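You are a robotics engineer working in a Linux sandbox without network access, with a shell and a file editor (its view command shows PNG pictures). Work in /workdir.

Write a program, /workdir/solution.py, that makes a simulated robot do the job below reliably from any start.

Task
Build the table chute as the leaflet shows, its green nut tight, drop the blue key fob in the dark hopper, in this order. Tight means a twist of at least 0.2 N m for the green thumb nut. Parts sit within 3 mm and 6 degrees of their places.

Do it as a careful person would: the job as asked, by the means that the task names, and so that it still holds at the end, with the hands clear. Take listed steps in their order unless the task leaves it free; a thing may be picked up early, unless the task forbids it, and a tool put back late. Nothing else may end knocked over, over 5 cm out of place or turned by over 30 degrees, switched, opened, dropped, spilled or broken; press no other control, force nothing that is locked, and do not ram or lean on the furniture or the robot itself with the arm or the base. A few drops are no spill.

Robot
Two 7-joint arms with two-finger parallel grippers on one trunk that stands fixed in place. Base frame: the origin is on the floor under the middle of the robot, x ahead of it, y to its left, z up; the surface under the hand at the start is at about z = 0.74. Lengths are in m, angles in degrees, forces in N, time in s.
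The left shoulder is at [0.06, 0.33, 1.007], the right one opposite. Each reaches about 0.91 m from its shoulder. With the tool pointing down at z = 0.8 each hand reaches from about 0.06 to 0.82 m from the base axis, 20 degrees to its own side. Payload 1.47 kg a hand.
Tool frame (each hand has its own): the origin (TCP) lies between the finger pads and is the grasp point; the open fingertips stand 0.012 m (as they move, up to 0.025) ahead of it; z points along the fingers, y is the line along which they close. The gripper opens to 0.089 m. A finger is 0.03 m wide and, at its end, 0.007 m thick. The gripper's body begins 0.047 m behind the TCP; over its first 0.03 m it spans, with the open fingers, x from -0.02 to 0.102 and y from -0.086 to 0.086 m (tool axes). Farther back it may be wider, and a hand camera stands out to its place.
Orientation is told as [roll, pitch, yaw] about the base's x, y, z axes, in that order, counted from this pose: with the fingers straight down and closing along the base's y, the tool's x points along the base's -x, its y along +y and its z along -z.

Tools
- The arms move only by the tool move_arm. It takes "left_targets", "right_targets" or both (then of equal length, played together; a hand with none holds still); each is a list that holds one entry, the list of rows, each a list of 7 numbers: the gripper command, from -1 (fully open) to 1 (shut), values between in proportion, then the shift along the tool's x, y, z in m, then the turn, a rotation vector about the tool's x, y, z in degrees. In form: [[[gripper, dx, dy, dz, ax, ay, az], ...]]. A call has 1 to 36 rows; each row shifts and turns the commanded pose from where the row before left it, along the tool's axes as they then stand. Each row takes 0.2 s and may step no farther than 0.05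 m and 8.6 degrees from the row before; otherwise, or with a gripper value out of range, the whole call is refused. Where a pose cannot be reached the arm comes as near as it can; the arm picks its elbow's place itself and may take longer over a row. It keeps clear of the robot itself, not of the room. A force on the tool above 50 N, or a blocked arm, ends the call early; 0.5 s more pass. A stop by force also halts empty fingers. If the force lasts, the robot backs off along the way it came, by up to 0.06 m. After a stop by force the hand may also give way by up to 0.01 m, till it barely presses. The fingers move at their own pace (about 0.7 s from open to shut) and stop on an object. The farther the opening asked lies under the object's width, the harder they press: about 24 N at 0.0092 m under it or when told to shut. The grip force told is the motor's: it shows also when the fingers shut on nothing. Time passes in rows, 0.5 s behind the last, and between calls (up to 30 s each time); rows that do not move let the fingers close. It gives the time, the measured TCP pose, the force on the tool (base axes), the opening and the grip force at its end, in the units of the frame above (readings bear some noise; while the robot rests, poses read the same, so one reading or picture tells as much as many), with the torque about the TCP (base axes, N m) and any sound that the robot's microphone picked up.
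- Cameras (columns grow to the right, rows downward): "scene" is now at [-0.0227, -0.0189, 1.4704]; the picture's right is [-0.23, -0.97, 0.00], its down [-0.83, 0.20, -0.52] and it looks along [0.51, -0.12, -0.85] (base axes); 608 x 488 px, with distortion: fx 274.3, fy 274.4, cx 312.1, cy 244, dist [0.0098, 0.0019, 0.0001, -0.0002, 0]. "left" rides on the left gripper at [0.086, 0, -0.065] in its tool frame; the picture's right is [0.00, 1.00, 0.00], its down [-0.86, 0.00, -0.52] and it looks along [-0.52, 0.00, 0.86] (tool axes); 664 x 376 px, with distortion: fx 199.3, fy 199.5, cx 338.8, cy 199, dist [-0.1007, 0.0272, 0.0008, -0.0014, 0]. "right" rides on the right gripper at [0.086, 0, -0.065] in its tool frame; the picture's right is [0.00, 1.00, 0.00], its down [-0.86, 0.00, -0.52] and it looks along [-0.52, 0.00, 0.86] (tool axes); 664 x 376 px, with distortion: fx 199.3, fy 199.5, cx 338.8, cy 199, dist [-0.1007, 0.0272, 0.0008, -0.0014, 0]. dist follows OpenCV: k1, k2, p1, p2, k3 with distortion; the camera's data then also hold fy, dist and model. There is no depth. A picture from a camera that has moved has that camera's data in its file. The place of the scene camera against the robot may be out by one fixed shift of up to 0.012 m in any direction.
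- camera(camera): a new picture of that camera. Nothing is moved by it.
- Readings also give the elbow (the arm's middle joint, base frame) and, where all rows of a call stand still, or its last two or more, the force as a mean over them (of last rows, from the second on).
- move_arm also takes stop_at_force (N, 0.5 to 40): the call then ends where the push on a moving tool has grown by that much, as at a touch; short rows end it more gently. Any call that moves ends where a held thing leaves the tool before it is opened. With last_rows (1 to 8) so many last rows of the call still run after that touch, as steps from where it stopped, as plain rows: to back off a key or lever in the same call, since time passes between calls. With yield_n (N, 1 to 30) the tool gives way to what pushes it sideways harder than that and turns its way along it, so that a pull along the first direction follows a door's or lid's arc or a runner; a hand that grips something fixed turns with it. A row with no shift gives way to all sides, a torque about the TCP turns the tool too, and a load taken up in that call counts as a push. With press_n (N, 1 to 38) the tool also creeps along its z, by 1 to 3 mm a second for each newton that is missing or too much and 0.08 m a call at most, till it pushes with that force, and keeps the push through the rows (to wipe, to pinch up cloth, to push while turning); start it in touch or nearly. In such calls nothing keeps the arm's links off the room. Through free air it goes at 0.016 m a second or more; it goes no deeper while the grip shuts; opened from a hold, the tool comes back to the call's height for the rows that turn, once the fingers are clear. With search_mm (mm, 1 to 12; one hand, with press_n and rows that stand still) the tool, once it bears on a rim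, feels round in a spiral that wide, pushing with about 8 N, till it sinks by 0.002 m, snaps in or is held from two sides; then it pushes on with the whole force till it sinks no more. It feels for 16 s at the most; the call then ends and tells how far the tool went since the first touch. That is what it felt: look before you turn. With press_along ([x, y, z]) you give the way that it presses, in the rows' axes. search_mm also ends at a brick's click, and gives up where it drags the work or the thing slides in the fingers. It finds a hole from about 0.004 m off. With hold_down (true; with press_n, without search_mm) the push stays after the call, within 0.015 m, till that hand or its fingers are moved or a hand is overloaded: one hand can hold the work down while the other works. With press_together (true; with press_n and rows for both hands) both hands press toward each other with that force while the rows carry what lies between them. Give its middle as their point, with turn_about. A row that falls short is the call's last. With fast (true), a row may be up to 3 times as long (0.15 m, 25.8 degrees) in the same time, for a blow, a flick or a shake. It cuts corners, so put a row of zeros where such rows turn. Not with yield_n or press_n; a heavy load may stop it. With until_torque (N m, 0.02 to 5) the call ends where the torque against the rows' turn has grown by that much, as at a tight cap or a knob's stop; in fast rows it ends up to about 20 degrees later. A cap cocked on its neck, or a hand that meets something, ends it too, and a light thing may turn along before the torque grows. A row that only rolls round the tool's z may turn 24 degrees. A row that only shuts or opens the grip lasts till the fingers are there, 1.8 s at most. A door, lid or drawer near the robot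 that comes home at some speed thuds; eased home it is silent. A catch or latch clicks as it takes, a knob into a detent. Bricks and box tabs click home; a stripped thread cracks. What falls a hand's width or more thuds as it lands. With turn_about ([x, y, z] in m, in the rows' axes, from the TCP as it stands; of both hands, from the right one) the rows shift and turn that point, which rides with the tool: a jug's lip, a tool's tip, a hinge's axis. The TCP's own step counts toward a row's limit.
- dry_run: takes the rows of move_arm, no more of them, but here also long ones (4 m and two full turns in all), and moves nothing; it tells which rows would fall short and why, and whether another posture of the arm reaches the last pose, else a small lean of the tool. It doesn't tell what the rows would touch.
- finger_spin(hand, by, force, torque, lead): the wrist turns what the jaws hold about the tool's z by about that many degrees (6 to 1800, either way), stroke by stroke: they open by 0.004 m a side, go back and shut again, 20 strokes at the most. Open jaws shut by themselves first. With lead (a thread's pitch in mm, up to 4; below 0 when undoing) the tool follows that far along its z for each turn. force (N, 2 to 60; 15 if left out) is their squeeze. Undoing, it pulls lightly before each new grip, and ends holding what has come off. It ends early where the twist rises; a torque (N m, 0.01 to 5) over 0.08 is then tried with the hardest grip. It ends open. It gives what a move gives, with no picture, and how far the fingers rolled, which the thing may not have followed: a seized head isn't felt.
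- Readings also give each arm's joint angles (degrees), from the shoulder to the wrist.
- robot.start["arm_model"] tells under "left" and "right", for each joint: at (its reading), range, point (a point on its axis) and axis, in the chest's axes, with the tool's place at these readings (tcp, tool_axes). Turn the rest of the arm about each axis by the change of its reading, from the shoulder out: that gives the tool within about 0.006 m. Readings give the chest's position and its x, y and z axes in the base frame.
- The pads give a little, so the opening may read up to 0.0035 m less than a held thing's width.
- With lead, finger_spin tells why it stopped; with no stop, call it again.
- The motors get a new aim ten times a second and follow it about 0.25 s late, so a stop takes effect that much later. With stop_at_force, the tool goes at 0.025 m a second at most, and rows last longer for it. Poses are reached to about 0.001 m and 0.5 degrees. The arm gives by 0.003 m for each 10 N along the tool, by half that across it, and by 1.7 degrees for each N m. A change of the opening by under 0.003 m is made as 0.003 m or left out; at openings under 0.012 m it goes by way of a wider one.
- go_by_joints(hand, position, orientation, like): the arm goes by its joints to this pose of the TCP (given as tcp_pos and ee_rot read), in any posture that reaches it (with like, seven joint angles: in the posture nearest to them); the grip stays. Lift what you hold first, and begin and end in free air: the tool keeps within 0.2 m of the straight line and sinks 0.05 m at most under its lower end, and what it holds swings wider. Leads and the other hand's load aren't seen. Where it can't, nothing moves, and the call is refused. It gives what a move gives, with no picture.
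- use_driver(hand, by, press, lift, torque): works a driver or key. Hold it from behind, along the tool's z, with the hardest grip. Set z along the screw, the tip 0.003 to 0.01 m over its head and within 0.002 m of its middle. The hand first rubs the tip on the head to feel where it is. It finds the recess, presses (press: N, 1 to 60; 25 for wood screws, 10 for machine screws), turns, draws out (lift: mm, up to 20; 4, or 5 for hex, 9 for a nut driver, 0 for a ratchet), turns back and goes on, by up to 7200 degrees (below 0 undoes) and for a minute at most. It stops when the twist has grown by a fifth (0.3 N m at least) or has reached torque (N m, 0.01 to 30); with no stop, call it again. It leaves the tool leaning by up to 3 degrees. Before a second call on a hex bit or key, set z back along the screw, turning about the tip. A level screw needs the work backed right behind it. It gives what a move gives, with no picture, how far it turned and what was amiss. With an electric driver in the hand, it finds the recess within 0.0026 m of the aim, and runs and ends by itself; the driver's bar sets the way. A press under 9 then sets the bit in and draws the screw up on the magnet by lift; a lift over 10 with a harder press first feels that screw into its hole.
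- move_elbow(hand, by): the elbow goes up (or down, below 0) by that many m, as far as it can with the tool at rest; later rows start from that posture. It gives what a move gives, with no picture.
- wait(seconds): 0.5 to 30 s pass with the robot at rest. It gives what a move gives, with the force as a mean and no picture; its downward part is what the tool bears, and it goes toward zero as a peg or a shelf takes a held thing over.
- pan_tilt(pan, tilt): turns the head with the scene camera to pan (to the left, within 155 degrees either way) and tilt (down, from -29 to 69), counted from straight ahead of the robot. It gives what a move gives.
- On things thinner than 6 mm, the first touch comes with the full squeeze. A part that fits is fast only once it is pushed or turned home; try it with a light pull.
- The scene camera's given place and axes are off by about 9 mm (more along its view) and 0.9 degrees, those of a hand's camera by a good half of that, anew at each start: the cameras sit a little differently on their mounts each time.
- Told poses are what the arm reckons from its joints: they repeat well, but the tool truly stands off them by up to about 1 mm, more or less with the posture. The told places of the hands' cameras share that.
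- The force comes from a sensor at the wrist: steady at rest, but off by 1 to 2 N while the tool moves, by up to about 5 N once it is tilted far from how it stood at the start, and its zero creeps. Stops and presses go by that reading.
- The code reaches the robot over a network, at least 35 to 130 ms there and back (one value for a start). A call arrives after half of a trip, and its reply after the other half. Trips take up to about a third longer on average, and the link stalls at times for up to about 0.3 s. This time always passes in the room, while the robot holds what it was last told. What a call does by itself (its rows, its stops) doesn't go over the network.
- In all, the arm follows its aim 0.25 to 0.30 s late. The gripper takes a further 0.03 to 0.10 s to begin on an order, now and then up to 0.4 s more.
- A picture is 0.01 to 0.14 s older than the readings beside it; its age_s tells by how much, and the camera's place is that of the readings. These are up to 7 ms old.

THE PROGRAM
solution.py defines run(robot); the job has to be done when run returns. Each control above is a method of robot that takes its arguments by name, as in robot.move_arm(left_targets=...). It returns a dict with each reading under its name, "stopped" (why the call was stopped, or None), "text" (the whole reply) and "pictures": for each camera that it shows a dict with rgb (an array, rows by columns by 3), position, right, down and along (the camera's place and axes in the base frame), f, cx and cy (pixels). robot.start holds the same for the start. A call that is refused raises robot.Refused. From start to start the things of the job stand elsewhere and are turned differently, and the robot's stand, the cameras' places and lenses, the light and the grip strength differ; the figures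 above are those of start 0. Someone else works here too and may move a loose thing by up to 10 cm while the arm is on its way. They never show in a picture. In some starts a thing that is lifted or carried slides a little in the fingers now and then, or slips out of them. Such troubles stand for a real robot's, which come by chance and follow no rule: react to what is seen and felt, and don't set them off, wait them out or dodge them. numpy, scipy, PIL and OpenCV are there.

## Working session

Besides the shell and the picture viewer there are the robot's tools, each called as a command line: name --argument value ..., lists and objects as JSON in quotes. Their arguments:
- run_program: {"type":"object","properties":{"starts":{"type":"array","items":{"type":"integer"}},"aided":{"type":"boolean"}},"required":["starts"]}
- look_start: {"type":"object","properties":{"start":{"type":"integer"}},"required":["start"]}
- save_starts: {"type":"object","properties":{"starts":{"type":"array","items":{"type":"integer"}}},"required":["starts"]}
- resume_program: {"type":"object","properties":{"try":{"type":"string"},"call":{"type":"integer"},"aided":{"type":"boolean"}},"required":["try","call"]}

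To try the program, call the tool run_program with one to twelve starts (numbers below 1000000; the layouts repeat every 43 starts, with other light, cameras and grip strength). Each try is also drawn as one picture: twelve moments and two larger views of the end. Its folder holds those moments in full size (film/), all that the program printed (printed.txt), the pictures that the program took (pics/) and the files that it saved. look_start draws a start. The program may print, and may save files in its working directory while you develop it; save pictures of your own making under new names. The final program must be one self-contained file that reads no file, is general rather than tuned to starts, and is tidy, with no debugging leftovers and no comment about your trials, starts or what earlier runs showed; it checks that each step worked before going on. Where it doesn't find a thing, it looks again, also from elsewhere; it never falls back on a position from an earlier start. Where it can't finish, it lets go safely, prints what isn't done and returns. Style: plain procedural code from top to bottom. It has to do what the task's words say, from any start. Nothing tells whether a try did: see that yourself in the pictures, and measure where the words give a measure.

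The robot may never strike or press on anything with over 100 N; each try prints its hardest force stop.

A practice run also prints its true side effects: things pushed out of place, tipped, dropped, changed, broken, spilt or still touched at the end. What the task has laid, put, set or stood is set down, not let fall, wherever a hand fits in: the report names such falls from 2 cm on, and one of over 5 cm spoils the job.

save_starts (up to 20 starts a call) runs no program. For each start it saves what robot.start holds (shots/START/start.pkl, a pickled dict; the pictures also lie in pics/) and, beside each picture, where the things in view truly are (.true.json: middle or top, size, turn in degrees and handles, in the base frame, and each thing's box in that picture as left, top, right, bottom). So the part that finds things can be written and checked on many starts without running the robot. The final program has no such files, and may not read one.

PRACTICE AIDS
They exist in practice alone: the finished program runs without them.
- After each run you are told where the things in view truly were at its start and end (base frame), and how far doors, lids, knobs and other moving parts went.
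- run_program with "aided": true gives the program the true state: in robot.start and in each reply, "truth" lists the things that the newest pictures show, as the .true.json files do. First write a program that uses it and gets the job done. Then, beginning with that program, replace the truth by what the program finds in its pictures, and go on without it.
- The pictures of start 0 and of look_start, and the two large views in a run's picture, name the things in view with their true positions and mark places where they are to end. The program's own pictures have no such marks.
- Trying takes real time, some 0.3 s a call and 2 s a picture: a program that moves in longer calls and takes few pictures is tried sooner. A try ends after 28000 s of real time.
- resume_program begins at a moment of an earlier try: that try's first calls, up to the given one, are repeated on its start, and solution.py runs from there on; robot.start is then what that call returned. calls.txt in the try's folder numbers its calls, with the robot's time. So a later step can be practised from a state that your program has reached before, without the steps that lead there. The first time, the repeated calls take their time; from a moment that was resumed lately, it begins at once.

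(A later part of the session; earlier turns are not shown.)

```bash
cd /workdir; cat mk.sh; for f in dev/env.py dev/tail.py dev/sum.py dev/mkres.py dev/v6.py dev/h2.py dev/r1.py dev/t10.py dev/ed.py dev/L.sh; do echo "#### $f"; cat $f; done; ls dev data runs; nproc; free -g
```

```text
#!/bin/sh
cd /workdir && cat src/*.py $1 dev/tail.py > solution.py && python3 -c "import ast;ast.parse(open('solution.py').read())" && wc -l solution.py
#### dev/env.py
import sys,os,pickle,time,glob,json
os.environ.setdefault('OMP_NUM_THREADS','1');os.environ.setdefault('OPENBLAS_NUM_THREADS','1')
sys.path.insert(0,'/workdir/dev')
for _f in sorted(glob.glob('/workdir/src/*.py')): exec(compile(open(_f).read(),_f,'exec'))
from mont import mont
np.set_printoptions(precision=3,suppress=True,linewidth=170)
cv2.setNumThreads(1)
def truth(s):
    D={}
    for f in glob.glob(f'/workdir/shots/{s%43}/pics/*.true.json'):
        for t in json.load(open(f))['things']: D[t['name']+('T' if 'top' in t else '')]=t
    return D
def overlay(v,items,z=1.0,c=None,size=None,flip=True,g=0.7):
    H,W=v['image'].shape[:2];size=size or (int(W*z),int(H*z));c=(W/2,H/2) if c is None else c;s=-z if flip else z
    A=np.array([[s,0,size[0]/2-s*c[0]],[0,s,size[1]/2-s*c[1]]])
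    im=cv2.warpAffine((255*(np.clip(v['image'][:,:,::-1],0,255)/255.)**g).astype(np.uint8),A,size,flags=cv2.INTER_CUBIC)
    for it in items:
        m,T=it[:2];_,px,_,_=visible_edges(v,m,T,*it[2:])
        for q in px: cv2.circle(im,tuple(int(x*16) for x in A@np.r_[q,1]),10,(0,0,255),-1,cv2.LINE_AA,4)
    return im
import multiprocessing as mp
plates=pickle.load(open('dev/plates.pkl','rb'))
def load(s,cal=False):
    MOUNTS.update({h:np.eye(4) for h in HANDS});PLACES.clear()
    V=[make_view(*l) for l in pickle.load(open(f'data/survey_{s}.pkl','rb'))]
    if cal:
        M,T=pickle.load(open(f'data/cal_{s}.pkl','rb'));MOUNTS.update(M);PLACES['plate']=T
    return V
SS=sorted(int(f.split('_')[1][:-4]) for f in glob.glob('data/survey_*'))
TN={"short pillar":"short pillar","medium pillar":"medium pillar","tall pillar":"tall pillar","low section":"low slide section","medium section":"medium slide section","high section":"high-walled slide section","hopper":"dark hopper","nut":"green thumb nut","guard":"orange dish guard","sign":"green sign","fob":"blue key fob","dish":"clear dish","print board":"print board","pillar board":"pillar board","leaflet":"chute leaflet"}
def err(s,n,T):
    t=truth(s).get(TN.get(n))
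    if t is None: return '?'
    return '%s %d'%(','.join(map(str,((carry(T,MODELS[n]['middle'])-t['centre'])*1000).round().astype(int))),(heading(T)-t['yaw']+180)%360-180)
def pmap(f,L):
    with mp.Pool(2) as P:
        for o in P.imap(f,L): print(o,flush=True)
def true_scene(s):
    "PLACES from the truth files, else from the survey"
    st=pickle.load(open(f'shots/{s}/start.pkl','rb'))
    for h in HANDS: ARMS[h]=arm_geometry(st,h);GRIPS[h]=OPEN
    note(st);PLACES.clear()
    if os.path.exists(f'data/pl_{s}.pkl'): PLACES.update(pickle.load(open(f'data/pl_{s}.pkl','rb')))
    else: return False
    return True
def desc(m,pose):
    if m is None: return 'NONE'
    a,b=pose@m['hold'],m['goal']@m['hold']
    return '%s c%.1f w%.0f tilt %.0f/%.0f cam %.0f/%.0f open %.0f/%.0f'%(m['hand'][0],m['cost'],m['width'],tilt_of(a),tilt_of(b),heading(a),heading(b),m['coming'][0],m['going'][0])+('' if m.get('home',1) else ' TABLE %s'%m['goal'][:3,3].round(2))
def shots(run):
    "the logged looks of a run, by call number"
    d=glob.glob(f'runs/{run}*')[0] if not os.path.isdir(str(run)) else run
    F=sorted((f for f in glob.glob(d+'/pics/*.png') if not os.path.basename(f).startswith('000_') and 'scene' not in f),key=lambda f:int(os.path.basename(f).split('_')[0]))
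    L=pickle.load(open(d+'/shots.pkl','rb'));F=F[len(F)-len(L):]
    return {s['call']:dict(s,file=f) for s,f in zip(L,F)}
def restore(s):
    PLACES.clear();PLACES.update(s['places']);MOUNTS.update(s['mounts']);HELD.clear();HELD.update(s['held']);BUILT[:]=s['built'];READING.update(s['reading'])
    rgb=cv2.imread(s['file'])[:,:,::-1]
    return make_view(s['hand'],dict(s['pic'],rgb=rgb),s['tool'],s['width'])
def grid(ims,n,path='view/a.png'):
    while len(ims)%n: ims.append(ims[0]*0)
    cv2.imwrite(path,np.vstack([np.hstack(ims[k:k+n]) for k in range(0,len(ims),n)]))
#### dev/tail.py


# ---- development logging
import pickle as _pk, time as _tm, traceback as _tb
_LOG = open('dev.txt', 'w'); _SHOTS = []; _DEPTH = [0]; _TRUTH = {}; _CALLS = [0]; _INHAND = {}; _QUIET = []
np.set_printoptions(precision=1, suppress=True, linewidth=200)
_TN={"short pillar":"short pillar","medium pillar":"medium pillar","tall pillar":"tall pillar","low section":"low slide section","medium section":"medium slide section","high section":"high-walled slide section","hopper":"dark hopper","nut":"green thumb nut","guard":"orange dish guard","sign":"green sign","fob":"blue key fob","dish":"clear dish","print board":"print board","pillar board":"pillar board","leaflet":"chute leaflet"}
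def _log(*a):
    print('%4d %6.1f ' % (_CALLS[0], READING.get('time', 0)) + '  ' * _DEPTH[0], *a, file=_LOG, flush=True)
def _brief(x):
    if isinstance(x, dict):
        if 'coming' in x:
            a, b = (PLACES[x['name']] if x['name'] in PLACES else np.eye(4)) @ x['hold'], x['goal'] @ x['hold']
            return '<%s %s c%.1f w%.0f tilt %.0f/%.0f cam %.0f/%.0f open %.0f/%.0f>' % (x['name'], x['hand'], x['cost'], x['width'], tilt_of(a), tilt_of(b), heading(a), heading(b), x['coming'][0], x['going'][0]) + ('' if x['home'] else ' TABLE %s' % (x['goal'][:3, 3] * 1000))
        return 'view' if 'image' in x else 'dict'
    if isinstance(x, np.ndarray): return '%s y%.0f' % (x[:3, 3] * 1000, heading(x)) if x.shape == (4, 4) else str(x * 1000 if np.abs(x).max() < 2 else x)
    if isinstance(x, (list, tuple)): return '[%d]' % len(x) if len(x) > 3 or isinstance(x, list) else '(' + ','.join(map(_brief, x)) + ')'
    if isinstance(x, (float, np.floating)): return '%.3f' % x
    return '' if isinstance(x, _Robot) else str(x)
def _state(): return {**{k: v for k, v in PLACES.items()}, **({'held': HELD['hold']} if HELD else {})}
def _wrap(name, changes=False):
    if name not in globals(): return
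    f = globals()[name]
    def g(*a, **k):
        before, t = _state(), _tm.process_time()
        if name in ('take', 'put', 'search_for', 'tighten', 'nudge_dish'): _log(name, *map(_brief, a[:2]))
        _DEPTH[0] += 1
        if name == 'tighten': _QUIET.append(1)
        try: r = f(*a, **k)
        finally: _DEPTH[0] -= 1
        extra = ''
        if name == 'tighten': _QUIET.clear()
        if changes:
            for n, p in _state().items():
                if n in before and p is not before[n] and (n == 'plate' or n not in BUILT):
                    if n == 'held': d = to_step(inverse(p) @ before[n]); d[:3] = carry(inverse(p), MODELS[HELD['name']]['middle']) - carry(inverse(before[n]), MODELS[HELD['name']]['middle'])
                    else: d = np.r_[middle_of(n, p) - middle_of(n, before[n]), to_step(p @ inverse(before[n]))[3:]]
                    extra += ' %s%s' % (n, d * [1e3, 1e3, 1e3, 57.3, 57.3, 57.3])
        if name == 'feel_home': extra = 'seated-aim %s seated-global %s' % ((middle_of(HELD['name'], held_pose(tool_of(a[1]))) - middle_of(HELD['name'], a[2])) * 1000, (middle_of(HELD['name'], held_pose(tool_of(a[1]))) - middle_of(HELD['name'], homes_of(HELD['name'])[0])) * 1000)
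        if name == 'find_the_rest': extra = str([n for n in _TN if n not in PLACES])
        if name in ('follow', 'sits_home'): extra += ' sup %.2f' % settle(a[0], PLACES[a[0]], a[1])[0]
        if name == 'take_stock': extra = 'plate %s %.2f missing %s' % (PLACES['plate'][:2, 3] * 1000, heading(PLACES['plate']), [n for n in _TN if n not in PLACES])
        _log('=', name, _brief(r), extra, 'cpu%.0f' % (_tm.process_time() - t) if _tm.process_time() - t > 1 else '')
        return r
    globals()[name] = g
class _Robot:
    def __init__(s, r): s.r, s.start, s.Refused = r, r.start, r.Refused
    def __getattr__(s, n):
        def g(**k):
            _CALLS[0] += 1
            hand = k.get('hand') or k.get('camera') or ('left' if 'left_targets' in k else 'right')
            try: r = getattr(s.r, n)(**k)
            except s.r.Refused as e:
                _log('!REFUSED', n, e); raise
            for t in r.get('truth') or []:
                t = t if isinstance(t, dict) else {}
                if 'centre' in t:
                    old = _TRUTH.get(t['name'])
                    if old and np.linalg.norm(np.subtract(old['centre'], t['centre'])) > 0.0025 and t['name'] != _TN.get(HELD.get('name')):
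                        _log('#MOVED', t['name'], old['centre'], old['yaw'], '->', t['centre'], t['yaw'], t['tilt'])
                    _TRUTH[t['name']] = t
                    if t['name'] == _TN.get(HELD.get('name')) and n != 'camera' and not _QUIET:
                        T = pose_of(r[hand + '_tcp_pos'], Rotation.from_euler('xyz', r[hand + '_ee_rot'], degrees=True).as_matrix() @ FINGERS_DOWN)
                        now = carry(inverse(T), np.array(t['centre'])) * 1000
                        if _INHAND.get('name') == t['name'] and np.linalg.norm(now - _INHAND['at']) > 2.2:
                            _log('#SLID', t['name'], now - _INHAND['at'], 'gravity', -T[2, :3], 'tilt', _INHAND['tilt'], t['tilt'])
                        if _INHAND.get('name') != t['name'] or np.linalg.norm(now - _INHAND['at']) > 2.2: _INHAND.update(name=t['name'], at=now, tilt=t['tilt'])
            if not HELD: _INHAND.clear()
            if n == 'camera':
                pic = {a: b for a, b in r['pictures'][hand].items() if a != 'rgb'}
                _SHOTS.append(dict(call=_CALLS[0], hand=hand, pic=pic, tool=tool_of(hand), width=width_of(hand), places=dict(PLACES), mounts=dict(MOUNTS), held=dict(HELD), built=list(BUILT), truth=r.get('truth'), reading={a: b for a, b in READING.items() if a not in ('pictures', 'truth', 'text', 'arm_model')}))
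                t = _TRUTH.get(_TN.get(HELD.get('name')))
                _log('.look', hand, 'held err %s yaw %s tilt %s' % ((middle_of(HELD['name'], held_pose(tool_of(hand))) - t['centre']) * 1000, t['yaw'], t['tilt']) if t and r.get('truth') else '')
                return r
            rows = (k.get('left_targets') or k.get('right_targets') or [[]])[0]
            opts = {a: b for a, b in k.items() if a not in ('left_targets', 'right_targets', 'hand', 'position', 'orientation', 'like', 'press_along')}
            odd = ''
            if n == 'go_by_joints':
                odd = 'dt%.1f dq%.0f off%.0f' % (r['time'] - READING['time'], np.abs(np.subtract(k['like'], joints_of(hand))).max(), np.abs(np.subtract(k['like'], r[hand + '_joint angles'])).max())
            said = [l for l in r['text'].split('\n') if l.strip() and l.split(':')[0].strip() not in r]
            _log('.' + n, hand[0], len(rows) or '', opts or '', odd, np.array(r[hand + '_tcp_pos']) * 1000, 'F', np.array(r[hand + '_force']), 'M%.2f nut %s %s' % (r[hand + '_moment'][2], _TRUTH.get(_TN['nut'], {}).get('yaw'), _TRUTH.get(_TN['nut'], {}).get('centre', [0] * 3)[2]) if HELD.get('name') == 'nut' else '', 'w%.1f' % (r[hand + '_grip_width'] * 1000), (r['stopped'] or '').split('; the commanded')[0].replace('the force on the tool changed by as much as was asked', 'touch').replace('stopped in ', '').replace(' (%s hand)' % hand, ''), ' | '.join(said)[:400],
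                 {a: r[a] for a in r if a not in s.start and a not in ('stopped', 'text', 'truth') and not any(w in a for w in ('mean force', 'joints allow', 'stopped in'))} or '')
            return r
        return g
for _n in ('take', 'put', 'next_move', 'park', 'take_stock', 'search_for', 'tighten', 'feel_home', 'goal_for_held', 'start_thread', 'find_again', 'find_the_rest', 'nudge_dish', 'in_the_way', 'plate_offset'): _wrap(_n)
for _n in ('follow', 'has_slid', 'sits_home'): _wrap(_n, True)
_run = run
def run(robot):
    try: _run(_Robot(robot))
    except Exception:
        _log(_tb.format_exc()); print(_tb.format_exc()[-600:])
    _pk.dump(_SHOTS, open('shots.pkl', 'wb'))
#### dev/sum.py
"sum.py RUNPREFIX : the notable lines of the runs' logs"
import sys,glob,re
for d in sorted(glob.glob('runs/%s*'%sys.argv[1]),key=lambda d:int(re.sub(r'\D','',d.split('start')[1]))):
    L=open(d+'/dev.txt').read().split('\n');o=[];miss=[];tw=''
    for k,l in enumerate(L):
        s=re.sub(r'\s+',' ',l).strip();w=s.split(' ');t=' '.join(w[:1]+w[2:]).replace("'",'')
        m=re.search(r'= feel_home (\w+) seated-aim \[ ?(\S+) (\S+) ',s)
        if m: miss.append('%.1f'%(float(m[2])**2+float(m[3])**2)**.5+('' if m[1]=='True' else '!'))
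        if '= tighten' in s: tw='nut %s M%s'%(w[4],re.search(r' M(\S+)',L[k-1])[1] if ' M' in L[k-1] else '?')
        if (re.search(r'#SLID|#MOVED|REFUSED|Traceback|Error|= (take|put) (again|lost|stuck)|= (has_slid) True|= (feel_home|start_thread|sits_home|follow|park|find_again|search_for) False|= search_for|= nudge|= next_move None|= goal_for_held|TABLE.*cpu|left the|blocked|above 50|too high',s)
            or '= find_the_rest' in s and '[]' not in s or 'sound' in s or ('touch' in s and re.search(r"force': (5|6|8|10|15)\}",s))):
            if '#MOVED' in s and re.search(r'fob|nut',s) and k>len(L)-40: continue
            o.append('  '+t[:int(sys.argv[2]) if len(sys.argv)>2 else 150])
    print(d[5:],'calls',L[-2].split()[0],'t',L[-2].split()[1],'aim',' '.join(miss),tw);print('\n'.join(o[:24]+(['  ...']+o[-4:] if len(o)>24 else [])))
#### dev/mkres.py
"mkres.py RUN SHOTCALL BODY : builds solution.py with the state of that logged look, for resume_program"
import sys,pickle,base64,subprocess
exec(open('dev/env.py').read())
run,call,body=sys.argv[1],int(sys.argv[2]),sys.argv[3]
s=[x for x in pickle.load(open(f'runs/{run}/shots.pkl','rb')) if x['call']<=call][-1]
st=pickle.load(open('shots/%d/start.pkl'%(int(run.split('start')[1].split('_')[0])%43),'rb'))
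L=lambda d:{k:np.asarray(v).tolist() if isinstance(v,np.ndarray) else v for k,v in d.items()}
state=dict(p=L(s['places']),m=L(s['mounts']),h=L(s['held']),b=s['built'],busy=s['hand'],a={h:L(arm_geometry(st,h)) for h in HANDS})
open('/tmp/res.py','w').write('''
def _resume(robot):
    S=%r
    A=lambda d:{k:np.array(v) if isinstance(v,list) else v for k,v in d.items()}
    note(robot.start);PLACES.update(A(S['p']));MOUNTS.update(A(S['m']));HELD.update(A(S['h']));BUILT[:]=S['b'];BUSY['hand']=S['busy']
    for h in HANDS: ARMS[h]=A(S['a'][h]);GRIPS[h]=0.0 if HELD and h==S['busy'] else width_of(h)
'''%state+open(body).read())
subprocess.run(['./mk.sh','/tmp/res.py'])
#### dev/v6.py
"v6.py RUN CALL... : looks with the model of the held thing (or of NAME=...) laid over"
exec(open('dev/env.py').read())
S=shots(sys.argv[1]);ims=[];name=os.environ.get('NAME');z=float(os.environ.get('Z',2))
for c in map(int,sys.argv[2:]):
    v=restore(S[c]);n=name or HELD['name'];P=held_pose(v['tool']) if HELD.get('name')==n else PLACES[n]
    ctr=pixels_of(v,middle_of(n,P)[None])[0]
    items=[(MODELS[n],P,[(hand_model(v['width'],True),v['tool'])],True)] if not os.environ.get('BARE') else []
    im=overlay(v,items,z,ctr,(330,300));cv2.putText(im,str(c),(5,18),0,.6,(255,255,0),1);ims.append(im)
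grid(ims,min(len(ims),4))
#### dev/h2.py
"collects the looks at held things whose hold is known to be right"
exec(open('dev/env.py').read())
out=[]
for run in ['010_start0','010_start1','010_start3']+[os.path.basename(d) for d in sorted(glob.glob('runs/016*'))]:
    for c,s in shots(run).items():
        if not s['held'] or not s['truth']: continue
        n=s['held']['name'];t=[x for x in s['truth'] if x['name']==TN[n] and 'centre' in x]
        if not t: continue
        P=s['tool']@inverse(s['held']['hold']);e=(middle_of(n,P)-t[0]['centre'])*1000
        if s['tool'][2,3]>0.8 and np.linalg.norm(e)<2.6 and (n in('guard','fob') or t[0]['tilt']%90<=1) and np.linalg.norm(s['tool'][:2,3]-s['places']['plate'][:2,3]-(0,0.08))<0.25: out.append((run,c,n))
pickle.dump(out,open('data/heldlooks.pkl','wb'));print(len(out),[n[:6] for _,_,n in out])
#### dev/r1.py
exec(open("dev/env.py").read())
def set_arm(h,q):
    T=arm_poses(ARMS[h],q)[0][0]
    READING[h+'_tcp_pos']=T[:3,3];READING[h+'_ee_rot']=Rotation.from_matrix(T[:3,:3]@FINGERS_DOWN).as_euler('xyz',degrees=True);READING[h+'_joint angles']=q
def go(h,T):
    t=time.time();r=route_to(h,T);set_arm(h,best_posture(ARMS[h],T)[0])
    return 'NOROUTE' if r is None else '%d/%d/%d'%tuple(map(len,r))
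def one(s):
    true_scene(s);o=[str(s)];BUILT.clear();NUDGED.clear()
    for n in ORDER:
      for _ in range(4):
        t=time.time();P=PLACES[n];m=next_move(n);t=time.time()-t
        if m=='dish':
            NUDGED.append(1);PLACES['dish']=shift(-NUDGE)@PLACES['dish'];o.append('  dish t%.0f'%t);continue
        if m is None: o.append('  '+n+' NONE t%.0f'%t);break
        n0=n;n=m['name'];P=PLACES[n]
        h=m['hand'];BUSY['hand']=h;READING[h+'_grip_width']=m['coming'][0]*MM
        a=go(h,shift(*m['coming'][1])@P@m['hold'])
        set_arm(h,best_posture(ARMS[h],raised(P@m['hold'],LIFT))[0]);HELD.update(name=n,hold=m['hold']);del PLACES[n];READING[h+'_grip_width']=m['width']*MM
        b=go(h,raised(m['goal'],m['rise'])@m['hold']);HELD.clear();PLACES[n]=m['goal']
        set_arm(h,best_posture(ARMS[h],shift(*m['going'][1])@m['goal']@m['hold'])[0])
        if m['cost']>3.5 or t>5 or '/1/' not in a or '/1/' not in b or not m['home']: o.append('  %s: %s | %s | %s t%.0f %s'%(n,desc(m,P),a,b,t,stroke_from(h,m['goal']@m['hold']) if n=='nut' and m['home'] else ''))
        n=n0
        if m['home']: break
      PLACES[n]=homes_of(n)[0];BUILT.append(n)
    return '\n'.join(o)
pmap(one,[int(a) for a in sys.argv[1:]] or SS)
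#### dev/t10.py
exec(open("dev/env.py").read())
def one(s):
    V=load(s);t=time.time();find_everything(V)
    pickle.dump((dict(MOUNTS),PLACES['plate']),open(f'data/cal_{s}.pkl','wb'));pickle.dump(dict(PLACES),open(f'data/pl_{s}.pkl','wb'))
    o=[]
    for n in TN:
        if n not in PLACES: o.append(n+' MISSING');continue
        e=err(s,n,PLACES[n])
        if e!='?' and n!='leaflet' and max(abs(int(x)) for x in e.split()[0].split(','))>(2 if n!='dish' else 99): o.append(n+' '+e)
    return '%d t%.0f '%(s,time.time()-t)+'; '.join(o)+' short %.2f'%(settle('short pillar',PLACES['short pillar'],V)[0] if 'short pillar' in PLACES else 0)
pmap(one,[int(a) for a in sys.argv[1:]] or SS)
#### dev/ed.py
def edit(p,*pairs):
    s=open(p).read()
    for a,b in pairs:
        assert a in s,(p,a)
        s=s.replace(a,b)
    open(p,'w').write(s)
def cut(p,a,b,new=''):
    s=open(p).read();i=s.index(a);j=s.index(b,i+1) if b else len(s)
    open(p,'w').write(s[:i]+new+s[j:])
#### dev/L.sh
#!/bin/sh
# L.sh RUN FROM TO : raw lines by call number
awk -v a=$2 -v b=$3 '$1>=a && $1<=b' runs/$1/dev.txt | sed -e "s/stop_at_force/saf/; s/the left tool went since the first touch/went/; s/the right tool went since the first touch/went/; s/it sank and bears again, or is held from two sides/sank/; s/  */ /g; s/\.move_arm/mv/; s/\.go_by_joints/gj/; s/'//g" | cut -c1-${4:-200}
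data:
ba_010_start0.pkl
ba_010_start1.pkl
ba_010_start2.pkl
ba_010_start3.pkl
ba_011_start10.pkl
ba_011_start15.pkl
ba_011_start2.pkl
ba_011_start5.pkl
ba_011_start6.pkl
ba_011_start8.pkl
cal_0.pkl
cal_010_start0.pkl
cal_010_start1.pkl
cal_010_start2.pkl
cal_010_start3.pkl
cal_011_start10.pkl
cal_011_start15.pkl
cal_011_start2.pkl
cal_011_start5.pkl
cal_011_start6.pkl
cal_011_start8.pkl
cal_11.pkl
cal_14.pkl
cal_17.pkl
cal_22.pkl
cal_23.pkl
cal_30.pkl
cal_32.pkl
cal_38.pkl
cal_4.pkl
cal_7.pkl
cal_9.pkl
heldlooks.pkl
pl_0.pkl
pl_11.pkl
pl_14.pkl
pl_17.pkl
pl_22.pkl
pl_23.pkl
pl_30.pkl
pl_32.pkl
pl_38.pkl
pl_4.pkl
pl_7.pkl
pl_9.pkl
survey_0.pkl
survey_11.pkl
survey_14.pkl
survey_17.pkl
survey_22.pkl
survey_23.pkl
survey_30.pkl
survey_32.pkl
survey_38.pkl
survey_4.pkl
survey_7.pkl
survey_9.pkl

dev:
L.sh
P2.pkl
P3.pkl
P4.pkl
ba.py
c1.py
c2.py
c3.py
c4.py
c5.py
cam.py
ed.py
env.py
f1.py
f2.py
f3.py
h1.py
h2.py
k1.py
kin0.py
lf.py
m1.py
m2.py
m3.py
m4.py
m5.py
m6.py
mkres.py
mont.py
p1.py
p2.py
p3.py
p4.py
plates.pkl
q.py
q2.py
r1.py
s1.py
s2.py
s3.py
shape.py
shapes.py
sum.py
t1.py
t10.py
t11.py
t2.py
t3.py
t4.py
t5.py
t6.py
t7.py
t8.py
t9.py
tab.py
tail.py
v1.py
v2.py
v3.py
v4.py
v5.py
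v6.py
x1.py
x2.py
x3.py
x4.py
xlib.py

runs:
004_start4
005_start2
006_start34
007_start0
007_start11
007_start14
007_start17
007_start22
007_start23
007_start30
007_start32
007_start38
007_start4
007_start7
007_start9
008_start0
009_start0
010_start0
010_start1
010_start2
010_start3
011_start10
011_start15
011_start2
011_start5
011_start6
011_start8
012_start1
013_start3
014_start0
015_start0
016_start0
016_start1
016_start3
017_start1
2
               total        used        free      shared  buff/cache   available
Mem:               3           0           3           0           0           3
Swap:              0           0           0
```

```bash
cd /workdir; python3 dev/sum.py 016 170; ls runs/016_start0 | head; ls runs/016_start0/film | head -20
```

```text
016_start0 calls 464 t 944.3 aim 1.2 0.4 1.7 1.8 3.0 3.3! 1.0 2.2 3.4 1.1! 0.6! 0.2 nut True M0.33
  187 = feel_home False seated-aim [ 0.9 -3.2 14.2] seated-global [ 1.1 -3. 14.2]
  188 = goal_for_held <high section left c3.1 w56 tilt 0/0 cam -0/-90 open 76/76>
  322 #SLID orange dish guard [-1.2 -0.8 -2.4] gravity [-0.9 0. 0.5] tilt 81 1
  324 #MOVED orange dish guard [0.441, -0.345, 0.793] 180.0 -> [0.441, -0.344, 0.796] 180.0 2
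  325 #MOVED orange dish guard [0.441, -0.344, 0.796] 180.0 -> [0.44, -0.346, 0.793] 180.0 0
  327 = next_move <sign right c9.0 w5 tilt 10/10 cam -93/135 open 25/25> TABLE [265.4 13.7 740. ] cpu17
  334 #MOVED blue key fob [0.289, -0.327, 0.755] -92.0 -> [0.292, -0.327, 0.755] -94.0 90
  347 = put again
  362 = has_slid True held[ 4.5 0. 9.8 0. 7.5 -0. ]
  362 = goal_for_held <sign right c2.2 w60 tilt 27/27 cam -90/-180 open 80/80>
  365 = has_slid True held[ 5.3 0.2 4.6 -0. 8.9 -0. ]
  368 = feel_home False seated-aim [ 0.7 0.9 -6.5] seated-global [ 1.5 1.9 -6.5]
  369 = goal_for_held <sign right c6.5 w60 tilt 36/36 cam -90/-180 open 80/80>
  372 = has_slid True held[ 8.9 -0. 13.5 0. -0.9 -0. ]
  372 = goal_for_held <sign right c3.0 w60 tilt 36/36 cam -90/-180 open 80/80>
  381 = feel_home False seated-aim [ 0.4 0.5 -23.5] seated-global [ 1.4 1. -23.5]
  382 = goal_for_held <sign right c6.0 w60 tilt 36/36 cam -90/-180 open 80/80>
  385 = has_slid True held[ 8.8 -0.1 7.2 0. 6.1 0. ]
  385 = goal_for_held <sign right c1.6 w60 tilt 42/42 cam -90/90 open 80/80> TABLE [265.4 13.7 740. ]
  390 = has_slid True held[-22.4 0. 6.2 -0. -25.3 0. ]
  394 #MOVED green sign [0.265, 0.022, 0.792] 180.0 -> [0.25, 0.022, 0.757] 179.0 4
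  395 = put again cpu2
  401 = follow False sup 0.21
  401 = take lost
  ...
  410 = search_for True cpu1
  436 = follow False sup 0.38
  436 = take lost
  445 = search_for True
016_start1 calls 755 t 1414.0 aim 1.0! 0.8! 0.6! 0.2 0.6 1.5 1.5 2.1 2.2 0.6 2.6 nut True M0.31
  61 = feel_home False seated-aim [-0. 1. 4.3] seated-global [-0.2 1.5 4.3]
  62 = goal_for_held <short pillar left c1.2 w20 tilt 0/0 cam -90/90 open 40/40>
  72 = feel_home False seated-aim [-0.4 0.7 4.1] seated-global [-0.2 1. 4.1]
  73 = goal_for_held <short pillar left c3.9 w20 tilt 0/0 cam -90/-90 open 40/40>
  83 = feel_home False seated-aim [0.2 0.6 3.9] seated-global [0.4 1. 3.9]
  84 = goal_for_held <short pillar left c0.1 w20 tilt 0/0 cam -90/-135 open 40/40> TABLE [329.5 13.6 740. ]
  94 = put again cpu3
  193 #MOVED medium slide section [0.518, 0.395, 0.777] -82.0 -> [0.541, 0.456, 0.777] -88.0 0
  194 = follow False sup 0.04
  194 = take lost
  203 = search_for True cpu1
  237 #SLID high-walled slide section [163.2 21.2 164.4] gravity [0.2 0. 1. ] tilt 0 0
  237 .go_by_joints l dt2.7 dq107 off16 [ 473.6 206.8 1005.8] F [-0.1 -1.6 1.3] w0.0 stopped: the held thing left the tool {heard: thud, stopped (left hand): the held thing
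  238 #SLID high-walled slide section [-3.1 -0.6 -0.8] gravity [0.2 0. 1. ] tilt 0 0
  238 = put lost
  249 = search_for True cpu3
  284 #SLID dark hopper [-0.2 -0.2 2.5] gravity [-0.3 0. 0.9] tilt 0 2
  290 #SLID dark hopper [ 1.4 -0.2 -2. ] gravity [-0.3 0. 0.9] tilt 2 0
  312 #SLID green thumb nut [ 0.1 -0.8 -3.9] gravity [-0.3 -0. 0.9] tilt 0 2
  633 #SLID orange dish guard [-0.5 -1.4 2.2] gravity [0.3 0.6 0.8] tilt 76 54
  638 = has_slid True held[-0.5 -0.4 1.5 0. -3.1 -0. ]
  638 = goal_for_held <guard right c4.4 w58 tilt 67/67 cam -90/-90 open 78/78>
  647 #MOVED orange dish guard [0.49, -0.147, 0.793] -180.0 -> [0.49, -0.147, 0.796] -180.0 2
  648 #MOVED orange dish guard [0.49, -0.147, 0.796] -180.0 -> [0.49, -0.146, 0.793] 180.0 0
  ...
  739 #SLID green sign [-4. 3. -2.6] gravity [ 0.3 -0. 0.9] tilt 90 90
  739 = put lost
  752 = search_for True cpu2
  752 = next_move None cpu4
016_start3 calls 304 t 608.8 aim 1.8 2.5 2.4 1.5 2.2 
  89 #MOVED medium pillar [0.488, 0.098, 0.8] -90.0 -> [0.49, 0.096, 0.799] -90.0 0
  121 #MOVED low slide section [0.452, 0.306, 0.774] -95.0 -> [0.515, 0.291, 0.774] -93.0 0
  122 = follow False sup 0.09
  122 = take lost
  132 = search_for True cpu1
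  192 #SLID high-walled slide section [-68.3 24.4 187. ] gravity [-0.2 0. 1. ] tilt 0 55
  192 .move_arm l 7 [ 632.9 130.3 1017.1] F [ 0.2 -0.1 0.6] w0.0 row 5: the held thing left the tool
  193 = put lost
  204 = find_again False cpu9
  241 = find_again False cpu23
  303 = find_again False cpu19
  303 = search_for False cpu55
calls.txt
dev.txt
film
film.png
pics
printed.txt
shots.pkl
solution.py
00_0s.png
01_60s.png
02_81s.png
03_122s.png
04_170s.png
05_218s.png
06_310s.png
07_391s.png
08_547s.png
09_763s.png
10_847s.png
11_944s.png
```

View /workdir/start0/pics/000_scene.png

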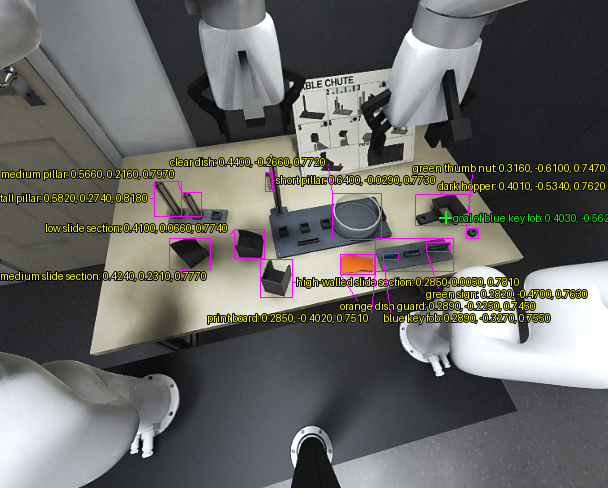

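```bash
cd /workdir; for d in runs/0*; do echo "$d $(stat -c '%y' $d/solution.py | cut -c12-19) $(stat -c '%y' $d/calls.txt | cut -c12-19) $(stat -c '%y' $d/film.png | cut -c12-19) calls $(wc -l < $d/calls.txt) $(tail -1 $d/calls.txt | cut -c1-60) pics $(ls $d/pics | wc -l)"; done; cat runs/016_start1/printed.txt; head -5 runs/016_start0/calls.txt | cut -c1-200
```

```text
runs/004_start4 20:00:43 00:00:00 00:00:00 calls 23 23 24.9 s camera pics 28
runs/005_start2 20:04:32 00:00:00 00:00:00 calls 215 215 245.4 s move_arm pics 94
runs/006_start34 20:22:21 00:00:00 00:00:00 calls 80 80 102.9 s camera pics 68
runs/007_start0 20:36:47 00:00:00 00:00:00 calls 27 27 33.5 s move_arm pics 22
runs/007_start11 20:36:49 00:00:00 00:00:00 calls 27 27 34.0 s move_arm pics 22
runs/007_start14 20:36:09 00:00:00 00:00:00 calls 27 27 37.7 s move_arm pics 22
runs/007_start17 20:37:28 00:00:00 00:00:00 calls 27 27 34.9 s move_arm pics 22
runs/007_start22 20:36:49 00:00:00 00:00:00 calls 27 27 34.4 s move_arm pics 22
runs/007_start23 20:37:21 00:00:00 00:00:00 calls 27 27 35.7 s move_arm pics 22
runs/007_start30 20:36:09 00:00:00 00:00:00 calls 27 27 40.5 s move_arm pics 22
runs/007_start32 20:37:21 00:00:00 00:00:00 calls 27 27 36.0 s move_arm pics 22
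runs/007_start38 20:36:09 00:00:00 00:00:00 calls 27 27 40.4 s move_arm pics 22
runs/007_start4 20:37:24 00:00:00 00:00:00 calls 27 27 38.0 s move_arm pics 22
runs/007_start7 20:36:10 00:00:00 00:00:00 calls 27 27 47.6 s move_arm pics 22
runs/007_start9 20:36:53 00:00:00 00:00:00 calls 27 27 42.5 s move_arm pics 22
runs/008_start0 21:20:31 00:00:00 00:00:00 calls 229 229 600.1 s camera pics 124
runs/009_start0 21:58:33 00:00:00 00:00:00 calls 157 157 311.3 s go_by_joints pics 72
runs/010_start0 22:06:40 00:00:00 00:00:00 calls 343 343 710.6 s go_by_joints pics 158
runs/010_start1 22:06:38 00:00:00 00:00:00 calls 453 453 878.2 s camera pics 112
runs/010_start2 22:06:40 00:00:00 00:00:00 calls 80 80 196.8 s go_by_joints pics 44
runs/010_start3 22:06:39 00:00:00 00:00:00 calls 197 197 424.2 s move_arm pics 96
runs/011_start10 22:29:33 00:00:00 00:00:00 calls 40 40 91.2 s camera pics 38
runs/011_start15 22:28:58 00:00:00 00:00:00 calls 40 40 86.5 s camera pics 38
runs/011_start2 22:29:00 00:00:00 00:00:00 calls 59 59 118.2 s camera pics 50
runs/011_start5 22:29:31 00:00:00 00:00:00 calls 40 40 91.2 s camera pics 38
runs/011_start6 22:29:02 00:00:00 00:00:00 calls 40 40 90.4 s camera pics 38
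runs/011_start8 22:29:01 00:00:00 00:00:00 calls 40 40 92.9 s camera pics 38
runs/012_start1 22:36:11 00:00:00 00:00:00 calls 254 254 483.7 s camera pics 12
runs/013_start3 22:52:06 00:00:00 00:00:00 calls 150 150 292.2 s go_by_joints pics 0
runs/014_start0 23:02:24 00:00:00 00:00:00 calls 278 278 557.7 s move_arm pics 0
runs/015_start0 23:24:30 00:00:00 00:00:00 calls 288 288 532.5 s move_arm pics 2
runs/016_start0 23:49:01 00:00:00 00:00:00 calls 464 464 944.3 s go_by_joints pics 168
runs/016_start1 23:48:59 00:00:00 00:00:00 calls 755 755 1414.0 s move_arm pics 182
runs/016_start3 23:49:01 00:00:00 00:00:00 calls 304 304 608.8 s go_by_joints pics 182
runs/017_start1 00:28:04 00:00:00 00:00:00 calls 691 691 1264.6 s move_arm pics 0
Not done: sign, fob
1 3.4 s go_by_joints
2 4.2 s move_arm
3 5.4 s go_by_joints
4 5.5 s camera
5 7.9 s go_by_jointsls: cannot access 'runs/013_start3/pics': No such file or directory
ls: cannot access 'runs/014_start0/pics': No such file or directory
ls: cannot access 'runs/017_start1/pics': No such file or directory
```

```bash
cd /workdir; dev/L.sh 016_start1 650 756 170 | grep -v "mv r [0-9]* \[" | head -90
```

```text
 650 1150.1 .look right 
 650 1150.1 = sits_home True sup 0.90 
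 650 1150.1 = put home 
 650 1150.1 = next_move <sign left c5.8 w60 tilt 20/20 cam 178/-180 open 80/80> cpu6
 650 1150.1 take <sign left c5.8 w60 tilt 20/20 cam 178/-180 open 80/80>
 651 1150.1 gj r dt9.9 dq121 off1 [ 270. -550.6 1129.9] F [-0.1 -0.5 0.2] w78.0 
 651 1160.0 = park True 
 652 1160.0 mv l 1 [ 270. 550.4 1130.2] F [-0.2 -0.3 0. ] w79.9 
 653 1160.8 mv l 4 [ 269.8 550.1 1250.5] F [-0.1 0. 0.2] w79.9 
 654 1162.4 gj l dt2.9 dq107 off7 [ 471.4 236.4 1260.5] F [-0.1 -0.1 0.4] w79.9 
 655 1165.3 gj l dt2.9 dq106 off5 [ 252.5 -172.4 1235.2] F [-0.2 -0.3 0.2] w79.9 
 656 1168.2 mv l 10 [ 273.6 -224.3 1022.2] F [-0.2 0. 0.2] w79.9 {left hand out of reach, approached as far as the arm can: row 6 (row 6: the arm would meet the other arm
 656 1170.2 = take again 
 656 1170.2 = in_the_way None cpu14
 656 1170.2 = next_move <sign left c8.4 w5 tilt 0/0 cam -92/-180 open 25/25> TABLE [329.5 73.6 740. ] cpu43
 656 1170.2 take <sign left c8.4 w5 tilt 0/0 cam -92/-180 open 25/25> TABLE [329.5 73.6 740. ]
 657 1170.2 mv l 1 [ 273.5 -224.5 1022.1] F [-0.4 0. 0.1] w24.3 
 658 1201.5 gj l dt2.4 dq73 off1 [ 315.2 -225.8 868.1] F [ 0.1 -0.1 0.3] w24.3 
 659 1203.9 .look left 
 659 1203.9 = follow True sign[-0.5 -0.6 0. 0. -0. -1. ] sup 0.80 
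 660 1203.9 mv l 3 {saf: 5} [ 314.4 -225.9 827.6] F [-0.2 -0.3 0.3] w24.3 
 661 1206.5 .look left 
 661 1206.5 = follow True sign[-0.4 1.2 -0. -0. -0. -0.9] sup 0.63 
 662 1206.5 mv l 3 {saf: 5} [ 314.2 -225. 788.1] F [-0.2 -0.3 0.3] w24.3 
 663 1209.1 mv l 1 [ 314.2 -225. 788.1] F [ 0. -0.4 0.5] w4.9 
 664 1210.3 mv l 2 {saf: 15} [ 314.2 -225.4 827.6] F [ 0. -0.2 0.1] w4.9 
 665 1212.8 mv l 1 [ 314.2 -225.5 827.6] F [-0.1 -0.1 0.1] w4.9 
 665 1213.7 = take held 
 665 1213.7 put <sign left c8.4 w5 tilt 0/0 cam 0/-180 open 25/25> TABLE [329.5 73.6 740. ]
 666 1213.7 gj l dt3.1 dq108 off3 [329.7 73.9 842.2] F [-0.2 -0.6 0.2] w4.9 
 667 1216.8 mv l 2 {saf: 6} [329.8 73.8 802. ] F [ 0. -0.1 0.3] w4.9 
 668 1219.2 mv l 1 [329.9 73.8 802.1] F [-0.2 0. 0.4] w4.9 
 669 1220.1 .look left held err [-0.1 -0.2 0.1] yaw -180.0 tilt 0
 669 1220.1 = has_slid False held[ 0.1 -0.1 0. 0. 0. -0. ] 
 670 1220.1 mv l 2 {saf: 4} [329.8 74.7 792. ] F [-0.2 -0.3 0.4] w4.9 
 671 1221.7 mv l 7 {saf: 4} [330. 73.6 782.1] F [-0.2 -0.2 0.9] w4.9 row 6: touch 
 672 1223.4 mv l 2 [330. 73.6 782.1] F [-0.2 -0.2 0.8] w4.9 
 673 1224.5 mv l 1 [330. 73.6 782.1] F [-0.3 0. 0.4] w24.8 
 674 1225.5 mv l 3 {saf: 8} [329.4 73.9 862.2] F [-0.1 -0.3 0.3] w24.8 
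 674 1229.6 = put again 
 674 1229.6 = next_move <sign right c4.8 w60 tilt 20/20 cam 90/-180 open 80/80> cpu4
 674 1229.6 take <sign right c4.8 w60 tilt 20/20 cam 90/-180 open 80/80>
 675 1229.6 mv l 4 [329.6 73.1 982.7] F [-0.3 -0.4 0.2] w24.8 
 676 1235.4 gj l dt2.3 dq74 off1 [ 269.5 550.2 1130.3] F [-0.1 -0.1 0.3] w24.8 
 676 1237.7 = park True 
 678 1239.1 gj r dt3.0 dq108 off2 [ 299.7 63. 1189.5] F [ 0.8 -0.9 0.1] w81.3 
 680 1244.5 mv r 2 {saf: 6} [330. 110.9 852.4] F [ 0.4 -0.3 -0.2] w81.3 
 681 1247.0 .look right 
 681 1247.0 = follow True sign[ 0.6 -1.5 -0. -0. 0. -0.2] sup 0.90 
 682 1247.0 mv r 3 {saf: 5} [330.3 96.2 814.8] F [ 0.6 -0.3 -0.2] w81.3 
 683 1249.7 .look right 
 683 1249.7 = follow True sign[-0.2 -0.3 -0. -0. 0. 1.1] sup 0.84 
 684 1249.7 mv r 3 {saf: 5} [329.9 81.6 776.7] F [ 0.4 -0.3 -0.2] w81.3 
 686 1253.8 mv r 2 {saf: 15} [329.8 82.2 817.6] F [ 0.4 -0.5 -0.6] w59.9 
 687 1257.1 = take held 
 687 1257.1 put <sign right c4.8 w60 tilt 20/20 cam -90/-180 open 80/80>
 688 1257.1 #SLID green sign [ 47.9 -11.8 112.8] gravity [ 0.3 -0. 0.9] tilt 0 0
 688 1257.1 gj r dt2.2 dq90 off43 [387.2 82.2 900.1] F [ 1.4 -1.2 3.5] w0.0 stopped: the held thing left the tool {heard: thud, stopped (right hand): the held thing left 
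 689 1259.3 #SLID green sign [-3.3 3. -2.6] gravity [ 0.3 -0. 0.9] tilt 0 0
 689 1260.2 = put lost 
 689 1260.2 search_for sign
 691 1261.8 gj r dt2.7 dq87 off0 [ 269.9 -550.3 1130.5] F [ 0.6 -0.5 0.1] w0.0 
 691 1264.5 = park True 
 692 1264.5 mv l 1 [ 270.3 550. 1130. ] F [-0.2 -0.1 0.2] w88.8 
 693 1265.9 gj l dt1.9 dq42 off0 [315.9 66.7 999.8] F [-0.1 -0.2 0.3] w88.8 
 694 1267.8 mv l 2 {saf: 6} [316.6 66.8 960.2] F [-0.2 -0.1 0.6] w88.8 
 695 1270.2 .look left 
 696 1270.2 gj l dt2.8 dq84 off7 [394.5 13.1 960.2] F [-0.4 0. 0.3] w88.8 
 697 1273.0 .look left 
 698 1273.0 mv l 2 [ 394.5 13.5 1000.1] F [-0.3 -0.2 0.3] w88.8 
 699 1274.2 gj l dt2.5 dq79 off5 [ 454.4 91.6 1090.5] F [-0.3 -0.3 0.2] w88.8 
 700 1276.7 mv l 2 {saf: 6} [ 454.1 91.8 1050.5] F [-0.2 -0.1 0.3] w88.8 
 701 1279.1 .look left 
 702 1279.1 gj l dt2.7 dq82 off1 [ 381.3 151.9 1050.1] F [ 0. -0.2 0.3] w88.8 
 703 1281.8 .look left 
 703 1281.8 = follow True print board[-0.1 1. -0. -0. 0. -0.7] sup 0.77 
 703 1281.8 = find_again True cpu1
 703 1281.8 = search_for True cpu1
 703 1281.8 = in_the_way None cpu12
 703 1281.8 = next_move <sign left c8.4 w5 tilt 0/0 cam -134/-0 open 25/25> TABLE [329.5 73.6 740. ] cpu42
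 703 1281.8 take <sign left c8.4 w5 tilt 0/0 cam -134/-0 open 25/25> TABLE [329.5 73.6 740. ]
 704 1281.8 mv l 1 [ 381.4 151.8 1050. ] F [ 0. -0.2 0.4] w24.3 
 705 1313.8 mv l 2 [ 381.2 152.1 1090.2] F [ 0. -0.3 0.3] w24.3 
 706 1315.0 gj l dt5.1 dq216 off2 [382.8 72.6 981.8] F [-0.5 -0.1 0.3] w24.3 
 707 1320.1 mv l 3 [382.7 73.1 901.6] F [-0.2 -0.2 0.4] w24.3 
 708 1321.4 mv l 2 {saf: 6} [382.8 72.5 861.8] F [-0.1 0. 0.4] w24.3 
 709 1323.8 .look left 
 709 1323.8 = follow True sign[-0.3 -0.1 -0. -0. -0. 0.5] sup 0.91 
 710 1323.8 mv l 3 {saf: 5} [382.2 72.8 822.1] F [-0.3 0. 0.4] w24.3 
 711 1326.4 .look left 
```

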